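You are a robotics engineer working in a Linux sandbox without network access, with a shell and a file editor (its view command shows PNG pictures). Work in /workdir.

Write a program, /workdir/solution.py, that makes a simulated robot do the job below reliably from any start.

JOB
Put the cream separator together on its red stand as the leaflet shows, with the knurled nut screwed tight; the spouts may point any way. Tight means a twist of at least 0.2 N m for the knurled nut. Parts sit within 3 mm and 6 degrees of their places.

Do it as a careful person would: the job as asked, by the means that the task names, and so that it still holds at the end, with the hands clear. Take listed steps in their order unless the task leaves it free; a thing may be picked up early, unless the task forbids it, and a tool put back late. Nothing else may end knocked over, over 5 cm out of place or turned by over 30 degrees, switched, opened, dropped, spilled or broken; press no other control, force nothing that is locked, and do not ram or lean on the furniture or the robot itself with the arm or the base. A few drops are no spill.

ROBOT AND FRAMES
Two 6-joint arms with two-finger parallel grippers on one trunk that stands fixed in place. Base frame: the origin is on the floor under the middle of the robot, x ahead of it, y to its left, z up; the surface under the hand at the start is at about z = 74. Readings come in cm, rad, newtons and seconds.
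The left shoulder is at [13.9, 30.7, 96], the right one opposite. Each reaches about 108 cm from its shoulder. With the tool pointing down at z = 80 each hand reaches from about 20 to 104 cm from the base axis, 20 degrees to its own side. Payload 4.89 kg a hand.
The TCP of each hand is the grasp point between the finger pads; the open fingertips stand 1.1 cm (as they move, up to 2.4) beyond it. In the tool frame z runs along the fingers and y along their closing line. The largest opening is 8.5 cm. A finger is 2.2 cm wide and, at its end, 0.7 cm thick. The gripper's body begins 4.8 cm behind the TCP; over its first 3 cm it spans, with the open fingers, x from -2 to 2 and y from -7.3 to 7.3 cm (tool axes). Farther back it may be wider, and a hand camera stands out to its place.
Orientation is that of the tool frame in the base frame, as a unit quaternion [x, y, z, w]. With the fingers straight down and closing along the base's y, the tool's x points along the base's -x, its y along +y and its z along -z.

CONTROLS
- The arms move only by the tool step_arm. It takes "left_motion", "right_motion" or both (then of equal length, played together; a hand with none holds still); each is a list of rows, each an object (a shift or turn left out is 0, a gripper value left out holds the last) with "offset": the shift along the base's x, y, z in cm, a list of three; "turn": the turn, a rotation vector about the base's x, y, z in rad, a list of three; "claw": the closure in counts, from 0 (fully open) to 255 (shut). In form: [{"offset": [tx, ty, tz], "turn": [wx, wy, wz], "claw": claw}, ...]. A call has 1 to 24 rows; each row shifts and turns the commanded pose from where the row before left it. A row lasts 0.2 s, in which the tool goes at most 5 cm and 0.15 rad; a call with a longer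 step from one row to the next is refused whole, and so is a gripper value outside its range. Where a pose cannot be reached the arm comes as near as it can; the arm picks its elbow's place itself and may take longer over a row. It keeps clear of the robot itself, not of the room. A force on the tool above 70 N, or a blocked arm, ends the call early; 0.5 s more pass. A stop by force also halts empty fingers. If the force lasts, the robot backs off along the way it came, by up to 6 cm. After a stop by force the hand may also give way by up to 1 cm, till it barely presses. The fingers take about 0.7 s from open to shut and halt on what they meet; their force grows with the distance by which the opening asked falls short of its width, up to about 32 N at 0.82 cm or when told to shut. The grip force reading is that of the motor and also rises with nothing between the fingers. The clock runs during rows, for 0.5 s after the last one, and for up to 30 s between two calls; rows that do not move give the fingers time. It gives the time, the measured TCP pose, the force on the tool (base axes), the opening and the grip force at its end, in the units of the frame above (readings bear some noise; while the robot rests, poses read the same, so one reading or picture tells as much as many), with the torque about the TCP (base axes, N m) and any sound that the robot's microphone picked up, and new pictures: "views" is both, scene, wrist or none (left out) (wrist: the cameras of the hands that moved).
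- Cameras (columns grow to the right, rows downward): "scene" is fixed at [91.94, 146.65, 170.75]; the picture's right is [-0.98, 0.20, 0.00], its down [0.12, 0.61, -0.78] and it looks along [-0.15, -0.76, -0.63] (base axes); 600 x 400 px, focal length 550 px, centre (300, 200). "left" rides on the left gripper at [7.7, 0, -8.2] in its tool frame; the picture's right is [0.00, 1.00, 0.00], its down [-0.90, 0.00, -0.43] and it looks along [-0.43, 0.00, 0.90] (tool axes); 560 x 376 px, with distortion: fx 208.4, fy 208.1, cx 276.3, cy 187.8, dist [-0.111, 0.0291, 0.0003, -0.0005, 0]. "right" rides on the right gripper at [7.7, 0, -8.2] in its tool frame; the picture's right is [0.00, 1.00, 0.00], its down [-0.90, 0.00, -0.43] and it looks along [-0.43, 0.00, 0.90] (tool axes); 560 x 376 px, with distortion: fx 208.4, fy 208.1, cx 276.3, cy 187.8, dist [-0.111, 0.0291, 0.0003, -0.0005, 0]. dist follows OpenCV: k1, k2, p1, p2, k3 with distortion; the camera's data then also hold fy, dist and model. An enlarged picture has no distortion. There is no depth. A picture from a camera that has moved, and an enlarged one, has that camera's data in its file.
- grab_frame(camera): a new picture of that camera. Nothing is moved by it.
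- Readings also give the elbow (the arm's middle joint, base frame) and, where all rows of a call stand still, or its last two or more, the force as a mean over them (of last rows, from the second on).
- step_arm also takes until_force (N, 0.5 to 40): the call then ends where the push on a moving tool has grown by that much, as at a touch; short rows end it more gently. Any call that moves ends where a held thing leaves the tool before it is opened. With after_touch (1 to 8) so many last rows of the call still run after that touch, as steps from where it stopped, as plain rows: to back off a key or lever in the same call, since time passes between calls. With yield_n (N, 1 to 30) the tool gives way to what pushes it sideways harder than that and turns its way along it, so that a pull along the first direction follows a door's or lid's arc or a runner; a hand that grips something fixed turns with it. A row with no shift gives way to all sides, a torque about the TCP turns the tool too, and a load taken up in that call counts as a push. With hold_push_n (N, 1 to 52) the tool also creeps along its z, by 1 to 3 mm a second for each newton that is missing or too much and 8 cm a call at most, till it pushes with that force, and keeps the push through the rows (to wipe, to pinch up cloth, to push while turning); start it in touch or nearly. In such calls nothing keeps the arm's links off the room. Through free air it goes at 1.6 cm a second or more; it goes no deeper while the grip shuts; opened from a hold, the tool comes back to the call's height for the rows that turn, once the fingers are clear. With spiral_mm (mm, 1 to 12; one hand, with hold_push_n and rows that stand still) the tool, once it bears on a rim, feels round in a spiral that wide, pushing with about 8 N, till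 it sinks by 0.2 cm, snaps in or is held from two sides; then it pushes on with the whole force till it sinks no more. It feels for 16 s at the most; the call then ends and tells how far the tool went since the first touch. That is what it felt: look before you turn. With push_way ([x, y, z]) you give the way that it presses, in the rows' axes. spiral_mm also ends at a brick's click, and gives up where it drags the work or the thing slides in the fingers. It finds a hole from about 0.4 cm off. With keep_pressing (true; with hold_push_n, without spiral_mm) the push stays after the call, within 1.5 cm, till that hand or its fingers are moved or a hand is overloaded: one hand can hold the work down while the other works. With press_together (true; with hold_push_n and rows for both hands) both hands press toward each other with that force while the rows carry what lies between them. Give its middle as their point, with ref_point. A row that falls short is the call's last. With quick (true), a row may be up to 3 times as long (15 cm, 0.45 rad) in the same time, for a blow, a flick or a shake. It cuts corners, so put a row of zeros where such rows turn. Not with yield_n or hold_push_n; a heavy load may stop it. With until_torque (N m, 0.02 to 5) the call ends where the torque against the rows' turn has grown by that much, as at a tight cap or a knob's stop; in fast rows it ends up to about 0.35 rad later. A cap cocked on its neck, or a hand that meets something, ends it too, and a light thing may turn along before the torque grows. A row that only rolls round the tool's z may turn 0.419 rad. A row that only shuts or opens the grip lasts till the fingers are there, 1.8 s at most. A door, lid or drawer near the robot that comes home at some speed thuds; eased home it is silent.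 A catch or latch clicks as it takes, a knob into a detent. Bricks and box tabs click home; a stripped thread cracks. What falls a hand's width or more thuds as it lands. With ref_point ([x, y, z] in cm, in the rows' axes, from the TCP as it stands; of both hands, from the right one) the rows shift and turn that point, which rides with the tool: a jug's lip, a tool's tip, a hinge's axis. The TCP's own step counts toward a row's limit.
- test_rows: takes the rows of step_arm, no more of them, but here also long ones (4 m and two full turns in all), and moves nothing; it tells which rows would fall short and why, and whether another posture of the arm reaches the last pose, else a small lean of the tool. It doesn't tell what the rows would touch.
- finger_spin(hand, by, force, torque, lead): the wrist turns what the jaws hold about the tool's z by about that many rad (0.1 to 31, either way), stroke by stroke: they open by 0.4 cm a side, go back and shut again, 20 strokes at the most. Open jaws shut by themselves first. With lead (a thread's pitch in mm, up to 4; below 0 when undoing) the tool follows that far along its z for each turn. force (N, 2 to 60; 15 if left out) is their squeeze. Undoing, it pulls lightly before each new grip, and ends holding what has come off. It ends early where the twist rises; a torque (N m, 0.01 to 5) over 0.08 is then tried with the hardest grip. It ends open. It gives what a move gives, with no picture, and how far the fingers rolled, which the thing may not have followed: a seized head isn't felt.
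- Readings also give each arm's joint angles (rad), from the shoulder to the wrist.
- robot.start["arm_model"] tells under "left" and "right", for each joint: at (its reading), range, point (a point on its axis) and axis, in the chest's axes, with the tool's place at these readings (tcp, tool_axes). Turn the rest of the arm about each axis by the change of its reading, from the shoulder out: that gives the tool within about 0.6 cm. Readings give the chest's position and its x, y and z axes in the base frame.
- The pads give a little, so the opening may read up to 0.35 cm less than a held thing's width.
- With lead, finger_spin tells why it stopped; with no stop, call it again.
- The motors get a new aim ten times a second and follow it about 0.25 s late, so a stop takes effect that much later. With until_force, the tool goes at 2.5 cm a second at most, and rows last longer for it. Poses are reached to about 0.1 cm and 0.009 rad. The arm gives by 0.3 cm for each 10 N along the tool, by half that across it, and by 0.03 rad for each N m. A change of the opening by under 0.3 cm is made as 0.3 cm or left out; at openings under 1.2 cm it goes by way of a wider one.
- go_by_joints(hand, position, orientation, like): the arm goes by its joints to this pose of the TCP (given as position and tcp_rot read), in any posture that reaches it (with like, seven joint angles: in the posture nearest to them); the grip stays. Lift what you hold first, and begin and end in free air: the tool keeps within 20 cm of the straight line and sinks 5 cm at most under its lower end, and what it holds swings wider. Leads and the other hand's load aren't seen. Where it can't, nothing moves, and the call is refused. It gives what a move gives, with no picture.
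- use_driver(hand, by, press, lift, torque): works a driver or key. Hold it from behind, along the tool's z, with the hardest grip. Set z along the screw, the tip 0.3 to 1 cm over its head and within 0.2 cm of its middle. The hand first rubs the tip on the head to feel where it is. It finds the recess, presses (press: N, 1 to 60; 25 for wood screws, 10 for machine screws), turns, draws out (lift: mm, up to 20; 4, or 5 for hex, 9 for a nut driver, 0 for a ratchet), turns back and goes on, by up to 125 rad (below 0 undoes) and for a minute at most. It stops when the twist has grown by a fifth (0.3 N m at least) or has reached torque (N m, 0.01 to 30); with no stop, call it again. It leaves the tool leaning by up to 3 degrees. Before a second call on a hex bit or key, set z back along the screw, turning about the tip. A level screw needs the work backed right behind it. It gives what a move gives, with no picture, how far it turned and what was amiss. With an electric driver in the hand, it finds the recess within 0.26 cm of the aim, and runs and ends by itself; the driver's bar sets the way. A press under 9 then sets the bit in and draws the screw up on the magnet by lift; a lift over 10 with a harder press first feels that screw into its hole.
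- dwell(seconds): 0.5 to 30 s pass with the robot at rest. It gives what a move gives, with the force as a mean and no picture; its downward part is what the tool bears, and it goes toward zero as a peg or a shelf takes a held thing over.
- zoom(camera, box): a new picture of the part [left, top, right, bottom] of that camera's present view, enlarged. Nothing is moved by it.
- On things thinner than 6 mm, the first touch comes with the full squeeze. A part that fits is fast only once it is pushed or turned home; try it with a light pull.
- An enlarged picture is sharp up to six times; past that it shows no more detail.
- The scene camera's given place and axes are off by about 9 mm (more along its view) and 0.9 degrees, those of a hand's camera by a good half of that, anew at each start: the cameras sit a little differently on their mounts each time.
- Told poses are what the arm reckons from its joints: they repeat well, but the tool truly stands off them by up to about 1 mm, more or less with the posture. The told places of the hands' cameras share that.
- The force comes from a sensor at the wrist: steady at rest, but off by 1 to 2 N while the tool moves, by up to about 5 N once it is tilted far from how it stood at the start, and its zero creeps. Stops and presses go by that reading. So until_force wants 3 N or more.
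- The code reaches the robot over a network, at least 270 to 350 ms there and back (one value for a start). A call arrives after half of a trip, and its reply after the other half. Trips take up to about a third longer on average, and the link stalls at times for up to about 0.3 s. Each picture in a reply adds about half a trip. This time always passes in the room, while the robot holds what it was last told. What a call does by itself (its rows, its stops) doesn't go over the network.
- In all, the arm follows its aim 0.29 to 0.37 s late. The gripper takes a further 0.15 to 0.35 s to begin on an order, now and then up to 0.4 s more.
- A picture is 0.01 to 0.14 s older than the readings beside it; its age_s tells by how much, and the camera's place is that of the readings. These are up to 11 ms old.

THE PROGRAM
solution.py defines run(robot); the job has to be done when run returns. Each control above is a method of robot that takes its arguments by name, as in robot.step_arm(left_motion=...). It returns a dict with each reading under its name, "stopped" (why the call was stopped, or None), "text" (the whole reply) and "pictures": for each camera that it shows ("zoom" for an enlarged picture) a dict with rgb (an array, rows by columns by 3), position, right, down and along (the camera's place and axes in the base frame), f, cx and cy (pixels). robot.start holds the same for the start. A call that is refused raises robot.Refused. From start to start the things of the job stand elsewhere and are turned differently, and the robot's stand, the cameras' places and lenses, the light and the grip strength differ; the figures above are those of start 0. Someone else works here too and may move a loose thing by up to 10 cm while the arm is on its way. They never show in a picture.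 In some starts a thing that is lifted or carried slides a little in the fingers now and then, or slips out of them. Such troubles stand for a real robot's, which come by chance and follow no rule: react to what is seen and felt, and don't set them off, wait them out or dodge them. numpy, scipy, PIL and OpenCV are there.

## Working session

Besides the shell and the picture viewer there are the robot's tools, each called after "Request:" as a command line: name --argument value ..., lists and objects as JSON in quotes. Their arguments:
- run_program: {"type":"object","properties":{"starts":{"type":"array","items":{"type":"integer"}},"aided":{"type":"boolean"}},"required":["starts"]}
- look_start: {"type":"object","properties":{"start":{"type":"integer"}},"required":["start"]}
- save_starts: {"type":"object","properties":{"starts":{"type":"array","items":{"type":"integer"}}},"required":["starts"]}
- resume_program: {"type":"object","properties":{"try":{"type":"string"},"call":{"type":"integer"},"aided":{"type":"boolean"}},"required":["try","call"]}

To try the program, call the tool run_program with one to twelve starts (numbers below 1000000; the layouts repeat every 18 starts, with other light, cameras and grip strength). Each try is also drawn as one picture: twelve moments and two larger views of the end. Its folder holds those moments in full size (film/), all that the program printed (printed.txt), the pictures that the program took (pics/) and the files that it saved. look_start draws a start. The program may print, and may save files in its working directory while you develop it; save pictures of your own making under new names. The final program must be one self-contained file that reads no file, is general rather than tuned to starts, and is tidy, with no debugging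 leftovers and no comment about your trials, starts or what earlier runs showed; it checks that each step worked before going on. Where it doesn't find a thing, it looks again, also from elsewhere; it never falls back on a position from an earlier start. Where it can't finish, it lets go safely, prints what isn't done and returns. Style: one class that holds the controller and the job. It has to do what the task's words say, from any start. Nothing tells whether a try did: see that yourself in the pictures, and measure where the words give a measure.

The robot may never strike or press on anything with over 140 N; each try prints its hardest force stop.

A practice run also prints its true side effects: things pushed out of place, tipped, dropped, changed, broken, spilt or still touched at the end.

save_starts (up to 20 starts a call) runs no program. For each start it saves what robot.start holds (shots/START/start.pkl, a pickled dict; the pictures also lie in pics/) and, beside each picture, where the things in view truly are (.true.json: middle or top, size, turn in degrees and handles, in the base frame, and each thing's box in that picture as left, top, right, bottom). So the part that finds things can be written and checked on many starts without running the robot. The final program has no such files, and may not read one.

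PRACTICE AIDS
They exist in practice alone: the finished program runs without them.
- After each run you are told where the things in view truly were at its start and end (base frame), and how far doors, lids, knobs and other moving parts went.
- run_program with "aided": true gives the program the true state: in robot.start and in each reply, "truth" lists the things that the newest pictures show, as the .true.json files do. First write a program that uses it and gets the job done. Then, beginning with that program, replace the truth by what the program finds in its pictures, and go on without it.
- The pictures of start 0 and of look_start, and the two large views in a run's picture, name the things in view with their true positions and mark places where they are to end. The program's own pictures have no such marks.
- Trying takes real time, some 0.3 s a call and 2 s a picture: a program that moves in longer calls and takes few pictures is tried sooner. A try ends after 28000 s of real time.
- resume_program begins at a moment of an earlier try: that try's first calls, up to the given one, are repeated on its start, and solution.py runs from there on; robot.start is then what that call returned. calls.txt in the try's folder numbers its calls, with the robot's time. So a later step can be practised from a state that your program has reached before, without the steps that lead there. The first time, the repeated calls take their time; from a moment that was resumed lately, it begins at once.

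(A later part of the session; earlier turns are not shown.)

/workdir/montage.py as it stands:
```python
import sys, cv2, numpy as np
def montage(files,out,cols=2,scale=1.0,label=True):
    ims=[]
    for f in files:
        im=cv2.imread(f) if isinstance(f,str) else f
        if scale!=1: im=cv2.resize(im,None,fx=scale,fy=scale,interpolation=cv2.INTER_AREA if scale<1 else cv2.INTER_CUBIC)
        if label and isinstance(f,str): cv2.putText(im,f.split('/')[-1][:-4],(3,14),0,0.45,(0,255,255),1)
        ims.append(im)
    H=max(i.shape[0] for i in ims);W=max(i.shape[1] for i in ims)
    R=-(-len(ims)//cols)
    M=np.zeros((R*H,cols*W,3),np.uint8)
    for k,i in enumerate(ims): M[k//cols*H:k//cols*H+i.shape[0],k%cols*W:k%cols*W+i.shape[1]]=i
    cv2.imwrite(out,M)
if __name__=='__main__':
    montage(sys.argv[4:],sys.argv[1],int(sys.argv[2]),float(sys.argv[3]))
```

```bash
cd /workdir; sed -n '/ADD skim/,$p' runs/022_start10/log.txt | cut -c1-200 | head -40;  sed -n '/ADD necked/,/GIVEUP/p' runs/022_start5/log.txt | grep -v recognise | cut -c1-190 | head -20
```

```text
 27    56 ADD skim milk spout
 30    61    fit skim milk spout q0.82 [112.29  49.66  73.98] d [-0.08 -0.03 -0.01] tilt [-0.  0.] TRUE [112.32  49.7 ] [74.0, 81.1] tilt 0 yaw -123.0
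 30    61    heading skim milk spout -122 aw -123.0
 30    61   grip skim milk spout [108.98  53.84  82.21  -2.65   0.     0.8 ]
 33    71    fit skim milk spout q0.07 [112.96  48.75  73.98] d [ 0.67 -0.91  0.  ] tilt [-0.  0.] TRUE [117.78  42.72] [74.0, 81.1] tilt 0 yaw -122.0
 33    71    fit skim milk spout q0.09 [111.38  49.72  74.02] d [-0.91  0.06  0.04] tilt [ 7.4 14.4] TRUE [117.78  42.72] [74.0, 81.1] tilt 0 yaw -122.0
 33    71 PRINT Trying again: the skim milk spout is not where it was
 37    80    heading skim milk spout -122 aw -122.0
 37    80 recognise skim mil 117.9,42.6 MISSING []
 40    84    fit skim milk spout q0.83 [117.86  42.63  73.98] d [-0.    0.02 -0.01] tilt [-0.  0.] TRUE [117.78  42.72] [74.0, 81.1] tilt 0 yaw -122.0
 40    84    heading skim milk spout 78 aw -122.0
 40    84   SWING
 40    84   grip tap plug [53.18 -1.47 84.91  0.    0.    0.  ]
 42    92    fit tap plug q0.87 [53.24 -1.52 74.76] d [ 0.06 -0.05 -0.02] tilt [-0.  0.] TRUE [53.2 -1.5] [74.8, 84.3] tilt 0 yaw -171.0
 44    97    play l 4 force=8 [53.17 -1.51 84.9 ] F 0.0 0.0 0.4 T 0.01 0.0 0.01 gap 4.01 
 45    99    play l 1 [53.27 -1.49 84.88] F -0.2 0.4 0.3 T -0.01 -0.04 0.01 gap 1.77 
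 46   101   sweep None
 47   106    play l 1 [53.2  -1.52 89.56] F 0.1 0.3 -0.5 T -0.02 0.02 -0.02 gap 2.68 
 49   109    play l 1 [53.19 -1.53 91.44] F 0.0 0.7 -0.3 T -0.09 -0.01 -0.02 gap 0.0 
 49   109 DROP tap plug 6 [53.19 -1.53 91.44]
 49   109 PRINT Trying again: the tap plug slipped from the fingers
 52   113    fit skim milk spout q0.83 [117.87  42.6   73.97] d [ 0.02 -0.04 -0.01] tilt [-0.  0.] TRUE [117.78  42.72] [74.0, 81.1] tilt 0 yaw -122.0
 52   113    heading skim milk spout 78 aw -122.0
 52   113   SWING
 52   113   grip tap plug [53.24 -1.52 84.89  0.    0.   -0.  ]
 54   121    fit tap plug q0.56 [53.31 -1.24 74.77] d [0.07 0.28 0.01] tilt [-0.  0.] TRUE [53.3 -1.4] [74.8, 84.4] tilt 3 yaw -171.0
 54   121    fit tap plug q0.81 [53.16 -1.62 74.67] d [-0.08 -0.1  -0.09] tilt [-2.5  1.3] TRUE [53.3 -1.4] [74.8, 84.4] tilt 3 yaw -171.0
 54   121    fit tap plug q0.55 [53.3  -1.25 74.79] d [0.14 0.38 0.  ] tilt [-0.  0.] TRUE [53.3 -1.4] [74.8, 84.4] tilt 3 yaw -171.0
 56   127    play l 4 force=8 [53.35 -1.24 84.96] F 0.2 0.2 0.1 T -0.02 0.04 -0.01 gap 4.01 
 57   128    play l 1 [53.35 -1.24 84.96] F 0.1 0.2 0.2 T -0.02 0.02 0.0 gap 1.81 
 58   130   sweep None
 60   135    fit tap plug q0.75 [53.09 -1.34 79.28] d [-0.19 -0.13 -0.04] tilt [-1.   1.4] TRUE [53.2 -1.3] [79.3, 88.9] tilt 1 yaw -171.0
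 63   142    play l 13 force=5 [53.24 -1.26 84.96] F 0.3 0.2 1.1 T -0.04 0.0 0.01 gap 1.77 | STOP row 13 (left hand): the force on the tool ch
 63   142   lowered True foot over table 0.76 seat 0.80
 64   145 GIVEUP the skim milk spout is out of reach
 64   145 ADD cream spout
 64   145 Traceback (most recent call last):
  File "solution.py", line 1661, in run
    try: d.run()
         ~~~~~^^
340   603 ADD necked disc
340   603   grip necked disc [37.06  2.78 81.1  -1.31  0.   -0.  ]
342   607    fit necked disc q0.87 [37.09  2.79 76.42] d [ 0.03  0.02 -0.02] tilt [-0. -0.] TRUE [37.   2.8] [76.4, 80.0] tilt 0 yaw -131.0
344   612    play l 5 force=8 [37.07  2.78 81.01] F 0.2 -0.1 0.6 T 0.01 0.01 0.02 gap 4.47 
345   614    play l 1 [37.06  2.79 81.02] F 0.1 -0.3 0.7 T 0.05 -0.04 0.02 gap 2.31 
347   618    text heard: thud
349   621    play l 1 [ 41.74   7.07 104.84] F 0.3 0.0 0.1 T -0.01 0.02 -0.02 gap 0.0 
349   621 DROP necked disc 3 [ 41.74   7.07 104.84]
349   621 PRINT Trying again: the necked disc slipped from the fingers
352   623   grip necked disc [36.56  3.84 81.1  -0.79 -0.    0.  ]
354   627    fit necked disc q0.37 [36.53  3.88 76.43] d [-0.03  0.04 -0.01] tilt [ 0. -0.] TRUE [36.9  3.1] [75.3, 82.0] tilt 32 yaw -139.0
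354   627    fit necked disc q0.41 [36.75  3.77 76.3 ] d [ 0.19 -0.07 -0.14] tilt [-1.1 -2.8] TRUE [36.9  3.1] [75.3, 82.0] tilt 32 yaw -139.0
354   627 PRINT Trying again: the necked disc is not where it was
369   648   grip necked disc [37.44  1.69 81.1  -0.52 -0.    0.  ]
371   653    fit necked disc q0.32 [37.89  1.93 76.43] d [ 0.46  0.24 -0.01] tilt [0. 0.] TRUE [36.9  3.1] [75.3, 82.0] tilt 32 yaw -139.0
371   653    fit necked disc q0.41 [37.48  2.11 77.01] d [0.04 0.41 0.57] tilt [ 11.  -16.5] TRUE [36.9  3.1] [75.3, 82.0] tilt 32 yaw -139.0
371   653 PRINT Trying again: the necked disc is not where it was
404   700 FALLEN necked disc [39.42  4.93] 11 [36.95  3.04 78.49] low 75.41 tilt 32 q 0.85 like 0.78 TRUE [36.9  3.1] [75.3, 82.0] tilt 32 yaw -139.0
404   700   grip necked disc [36.25  4.39 80.9  -1.09 -0.   -0.56]
406   720    fit necked disc q0.88 [37.5   2.03 77.02] d [ 0.11 -0.15  0.06] tilt [-28.7 -14.8] TRUE [36.9  3.1] [75.3, 82.0] tilt 32 yaw -139.0
```

```bash
cd /workdir; sed -n '/ADD skim/,/ADD cream/p' runs/022_start9/log.txt | cut -c1-170; sed -n '/ADD necked/,/GIVEUP/p' runs/022_start5/log.txt | grep -v recognise | cut -c1-190 | tail -n +20 | head -24; python3 montage.py tmp/a.png 2 1.2 runs/022_start9/f0{40,66,70,72}_*.png; grep -h "inspect.*\(spout\|chamber\|tank\)" runs/013_*/log.txt runs/021_*/log.txt runs/022_*/log.txt | sed 's/.*inspect//; s/miss//' | tr -d '[]' | awk '{n=NF; r=sqrt($(n-2)^2+$(n-1)^2); k=$1; printf "%s %.2f %s\n",k,r,$(n-3)}' | sort | awk '{a[$1]=a[$1] " " $2 ($3=="False"?"F":"")} END{for(k in a) print k,a[k]}'
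```

```text
 24    36 ADD skim milk spout
 27    56    fit skim milk spout q0.85 [110.94  44.61  73.99] d [ 0.35 -0.11 -0.02] tilt [-0.  0.] TRUE [110.92  44.59] [74.0, 81.1] tilt 0 yaw -104.0
 27    56    heading skim milk spout -102 aw -104.0
 27    56   grip skim milk spout [107.27  48.49  82.22  -2.57   0.     0.8 ]
 30    66    fit skim milk spout q0.96 [110.95  44.71  73.99] d [0.01 0.1  0.01] tilt [-0.  0.] TRUE [110.92  44.59] [74.0, 81.1] tilt 0 yaw -104.0
 32    70    play l 4 force=8 [107.28  48.61  82.2 ] F -2.0 1.8 -1.7 T -0.13 -0.33 -0.23 gap 1.89 
 33    72    play l 1 [107.27  48.61  82.23] F -2.3 2.4 -1.3 T -0.04 -0.28 -0.28 gap 0.68 
 36    80    fit skim milk spout q0.89 [69.95 32.13 87.64] d [ 0.42 -0.74  0.94] tilt [-8.6 -3.2] TRUE [69.72 32.59] [86.3, 96.8] tilt 10 yaw -104.0
 38    87    play l 13 force=5 [65.97 36.47 90.51] F -2.1 2.2 -3.0 T -0.05 -0.28 -0.32 gap 0.68 
 38    87   lowered False foot over table 8.39 seat 8.12
 40    89    fit skim milk spout q0.93 [69.59 33.03 82.07] d [-0.01  0.08 -0.05] tilt [-0.1  0.5] TRUE [69.67 32.9 ] [82.1, 89.2] tilt 0 yaw -103.0
 40    89   inspect skim milk spout True miss [-0.01  0.08 -0.05]
 40    89 ADD cream spout
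406   720    fit necked disc q0.88 [37.5   2.03 77.02] d [ 0.11 -0.15  0.06] tilt [-28.7 -14.8] TRUE [36.9  3.1] [75.3, 82.0] tilt 32 yaw -139.0
406   720    fit necked disc q0.89 [37.48  2.08 77.07] d [ 0.09 -0.1   0.1 ] tilt [-28.6 -14.8] TRUE [36.9  3.1] [75.3, 82.0] tilt 32 yaw -139.0
408   726    play l 5 force=8 [36.32  4.24 80.96] F -0.1 -0.9 1.3 T 0.24 0.03 0.06 gap 4.47 
409   728    play l 1 [36.32  4.25 80.97] F 0.0 -0.9 1.5 T 0.22 0.01 0.06 gap 2.29 
412   735    fit necked disc q0.77 [69.69 33.   94.31] d [-0.01  0.18  0.15] tilt [0.8 0.6] TRUE [69.6 33. ] [94.4, 98.0] tilt 1 yaw -137.0
414   742    play l 15 force=5 [69.66 32.74 90.42] F 0.0 -0.5 -0.1 T 0.07 -0.02 0.01 gap 2.25 
414   742   lowered False foot over table 11.91 seat 12.45
416   745    fit necked disc q0.56 [69.69 33.05 85.98] d [ 0.    0.2  -0.46] tilt [ 0.1 -1.1] TRUE [69.6 32.8] [85.4, 88.9] tilt 0 yaw -132.0
418   748    fit necked disc q0.60 [69.71 32.8  86.22] d [ 0.03 -0.04 -0.22] tilt [-0.6 -1.4] TRUE [69.6 32.8] [85.4, 88.9] tilt 0 yaw -132.0
418   748   inspect necked disc False miss [ 0.03 -0.04 -0.22]
418   748   grip necked disc [69.59 32.85 90.87 -0.25 -0.   -0.03]
420   750    fit necked disc q0.35 [69.49 32.82 86.21] d [-0.22  0.02 -0.01] tilt [-0.6 -1.4] TRUE [69.6 32.8] [85.4, 88.9] tilt 0 yaw -132.0
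420   750    fit necked disc q0.45 [69.49 32.92 85.89] d [-0.22  0.12 -0.33] tilt [0.7 0.8] TRUE [69.6 32.8] [85.4, 88.9] tilt 0 yaw -132.0
420   750 PRINT Trying again: the necked disc is not where it was
453   798 FALLEN necked disc [69.71 32.8 ] 11 [73.75 22.55 76.69] low 74.74 tilt 171 q 0.34 like 0.22 TRUE [69.6 32.8] [85.4, 88.9] tilt 0 yaw -132.0
462   826 FALLEN necked disc [69.71 32.8 ] 11 [77.77 40.12 76.87] low 74.17 tilt 97 q 0.30 like 0.27 TRUE [69.6 32.8] [85.4, 88.9] tilt 0 yaw -132.0
471   853 FALLEN necked disc [37.44  1.69] 11 [43.75  8.67 75.56] low 73.50 tilt 132 q 0.49 like 0.32 TRUE [69.6 32.8] [85.4, 88.9] tilt 0 yaw -132.0
471   853 PRINT Trying again: the necked disc is nowhere to be seen
504   918 FALLEN necked disc [69.71 32.8 ] 11 [73.89 22.77 78.16] low 75.86 tilt 108 q 0.47 like 0.20 TRUE [69.6 32.8] [85.4, 88.9] tilt 0 yaw -132.0
504   918 GIVEUP the necked disc is nowhere to be seen
cream  0.01 0.02 0.03 0.03 0.03 0.04 0.04 0.04 0.04 0.05 0.05 0.05 0.05 0.05 0.06 0.06 0.06 0.06 0.06 0.06 0.08 0.09 0.14 0.71F
skim  0.01 0.01 0.01 0.02 0.03 0.03 0.04 0.04 0.04 0.04 0.05 0.05 0.05 0.06 0.06 0.06 0.06 0.07 0.08 0.08 0.08 0.10 0.12 0.12
milk  0.02 0.02 0.02 0.02 0.03 0.03 0.04 0.05 0.05 0.06 0.06 0.06 0.06 0.06 0.07 0.07 0.08 0.08 0.09 0.10 0.12 0.17
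float  0.01 0.03 0.03 0.03 0.03 0.04 0.04 0.04 0.04 0.04 0.04 0.04 0.04 0.05 0.06 0.07 0.07 0.08 0.08 0.08 0.11 0.13 0.13 0.45F
```

View /workdir/tmp/a.png

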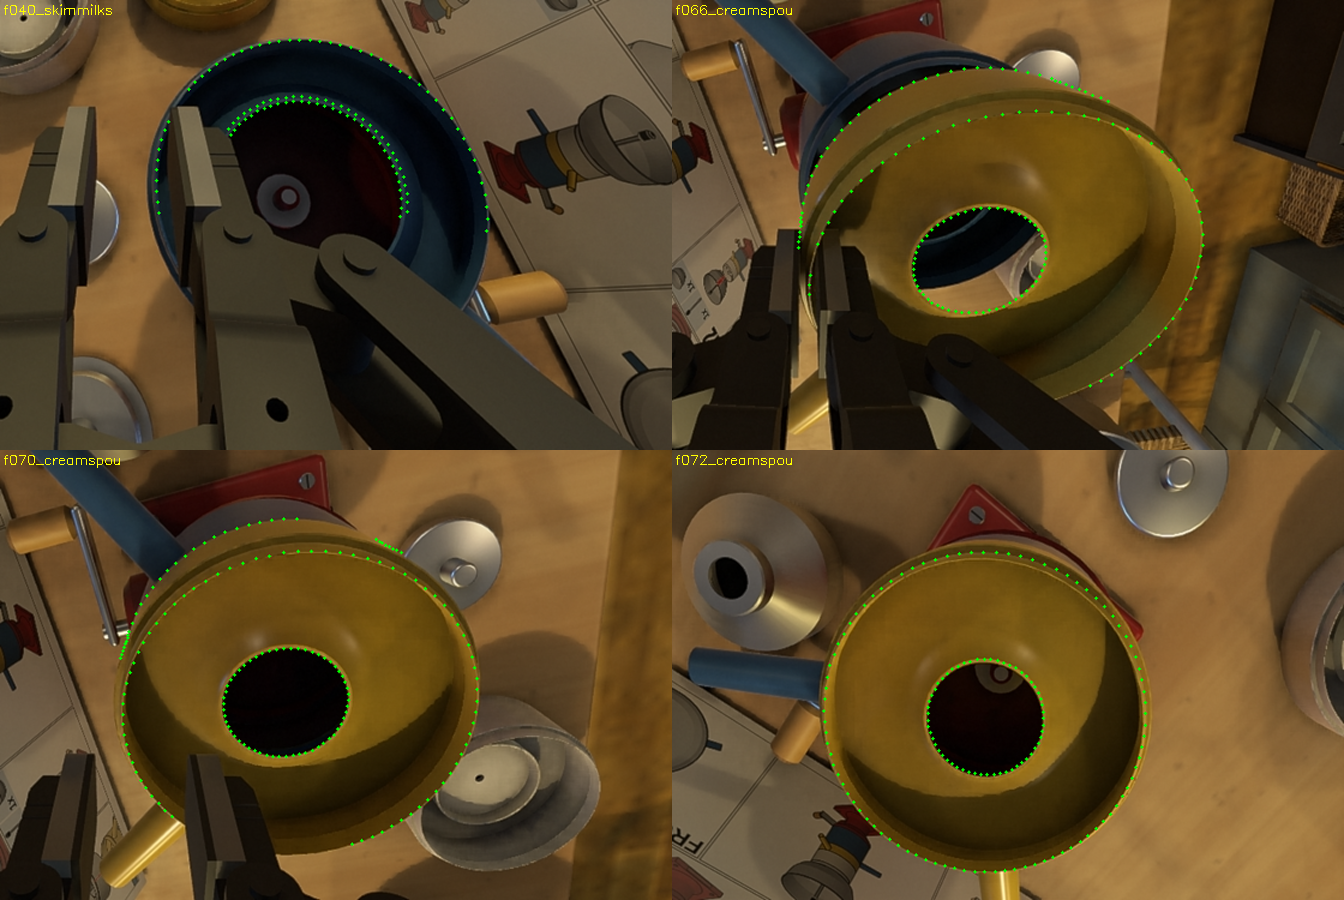

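```bash
cd /workdir; f=$(grep -l "inspect float.*False" runs/013_*/log.txt runs/021_*/log.txt runs/022_*/log.txt); echo $f; grep -B9 -A14 "inspect float.*False" $f | cut -c1-170; echo; grep -h -B4 "inspect cream" runs/013_*/log.txt runs/021_*/log.txt | grep -E "play|lowered" | paste - - | awk '{for(i=1;i<=NF;i++){if($i=="F")printf "F %s %s %s ",$(i+1),$(i+2),$(i+3); if($i=="gap")printf "gap %s ",$(i+1); if($i=="table")printf "z %s\n",$(i+1)}}' | paste - - -
```

```text
runs/013_start32/log.txt
231   553   grip float chamber [77.91 55.86 79.27  0.    0.   -0.  ]
233   556    fit float chamber q0.89 [77.86 61.21 73.98] d [-0.05  0.05 -0.01] tilt [ 0. -0.] TRUE [77.9 61.1] [74.0, 78.7] tilt 0 yaw -124.0
235   561    play l 4 force=8 [77.84 55.88 79.26] F -0.1 0.3 0.3 T -0.03 -0.02 0.01 gap 2.2 
236   563    play l 1 [77.83 55.88 79.25] F -0.2 -0.1 0.2 T -0.09 -0.02 0.02 gap 0.59 
239   570    fit float chamber q0.87 [69.6  33.13 94.49] d [-0.01  0.12  0.24] tilt [ 2.1 -0.1] TRUE [69.6 32.9] [94.2, 99.5] tilt 2 yaw -124.0
242   577    play l 12 force=5 [69.7  27.66 96.43] F 0.0 0.3 -0.9 T -0.09 0.0 0.02 gap 0.59 
242   577   lowered False foot over table 17.21 seat 17.00
244   579    fit float chamber q0.89 [69.77 32.57 91.02] d [ 0.09 -0.41  0.03] tilt [ 0.2 -0.6] TRUE [69.7 32.4] [91.0, 96.0] tilt 1 yaw -126.0
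246   582    fit float chamber q0.96 [69.71 32.52 90.96] d [ 0.02 -0.45 -0.03] tilt [ 0.8 -0.4] TRUE [69.7 32.4] [91.0, 96.0] tilt 1 yaw -126.0
246   582   inspect float chamber False miss [ 0.02 -0.45 -0.03]
246   582   grip float chamber [69.67 37.75 96.3   0.    0.01 -0.01]
248   584    fit float chamber q0.88 [69.72 32.42 90.97] d [ 0.01 -0.1   0.02] tilt [ 0.8 -0.4] TRUE [69.7 32.4] [91.0, 96.0] tilt 1 yaw -126.0
250   589    play l 4 force=8 [69.7  37.66 96.34] F 0.3 0.2 0.2 T -0.02 0.03 0.01 gap 2.2 
251   591    play l 1 [69.7  37.69 96.33] F 0.2 1.1 0.3 T 0.0 0.0 0.01 gap 0.63 
254   594    fit float chamber q0.87 [69.73 32.88 94.7 ] d [ 0.01 -0.07  0.33] tilt [-2.8  0.3] TRUE [69.7 33. ] [94.4, 99.8] tilt 3 yaw -125.0
257   600    play l 12 force=5 [69.63 38.1  96.39] F -0.3 0.5 -0.5 T -0.05 -0.07 0.02 gap 0.63 
257   600   lowered False foot over table 17.22 seat 17.00
259   602    fit float chamber q0.89 [69.69 32.95 90.95] d [ 0.   -0.03 -0.04] tilt [ 0.3 -0.7] TRUE [69.7 32.9] [91.1, 95.8] tilt 0 yaw -126.0
259   602   inspect float chamber True miss [ 0.   -0.03 -0.04]
259   602 ADD float
259   602   grip float [66.45 45.15 77.87 -0.52  0.    0.  ]
261   609    fit float q0.73 [66.3  45.21 73.96] d [-0.16  0.06 -0.03] tilt [0. 0.] TRUE [66.3 45.2] [74.0, 76.8] tilt 0 yaw -114.0
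263   614    play l 4 force=8 [66.27 45.26 77.84] F -0.4 0.0 0.1 T 0.0 -0.07 0.02 gap 3.18 
264   616    play l 1 [66.26 45.26 77.83] F -0.2 0.2 0.4 T -0.01 -0.06 0.01 gap 1.36 

F -0.1 -0.8 2.0 gap 0.76 z 14.64	F 0.1 0.0 1.7 gap 0.78 z 14.60	F -0.4 -0.1 0.8 gap 0.64 z 14.56
F -0.4 0.2 -0.3 gap 0.76 z 14.59	F -0.3 -0.3 -0.1 gap 0.76 z 14.56	F -0.7 0.3 1.5 gap 0.64 z 14.60
F 1.1 -0.2 -0.9 gap 0.75 z 14.61	F -0.1 0.0 -0.2 gap 0.77 z 14.58	F -0.5 -0.7 0.1 gap 0.68 z 14.55
F -1.0 -0.1 -0.7 gap 0.73 z 14.63	F 0.7 -0.1 -0.8 gap 0.77 z 14.63	F 0.4 -0.5 -1.0 gap 0.75 z 14.59
F -0.6 -0.9 0.5 gap 0.77 z 14.65	F 0.4 0.0 -0.2 gap 0.72 z 14.57	F 0.8 -0.2 -0.6 gap 0.72 z 14.63
F -0.4 -0.3 -0.3 gap 0.75 z 14.64	F 0.0 0.1 -0.6 gap 0.75 z 14.53	F 0.2 -0.4 -0.4 gap 0.61 z 14.62
F -0.1 -0.1 0.3 gap 0.78 z 14.64	F -0.3 0.1 -0.1 gap 0.62 z 14.59	F 0.4 0.3 -0.7 gap 0.7 z 14.56
F 0.1 -1.0 0.1 gap 0.66 z 14.60		
```

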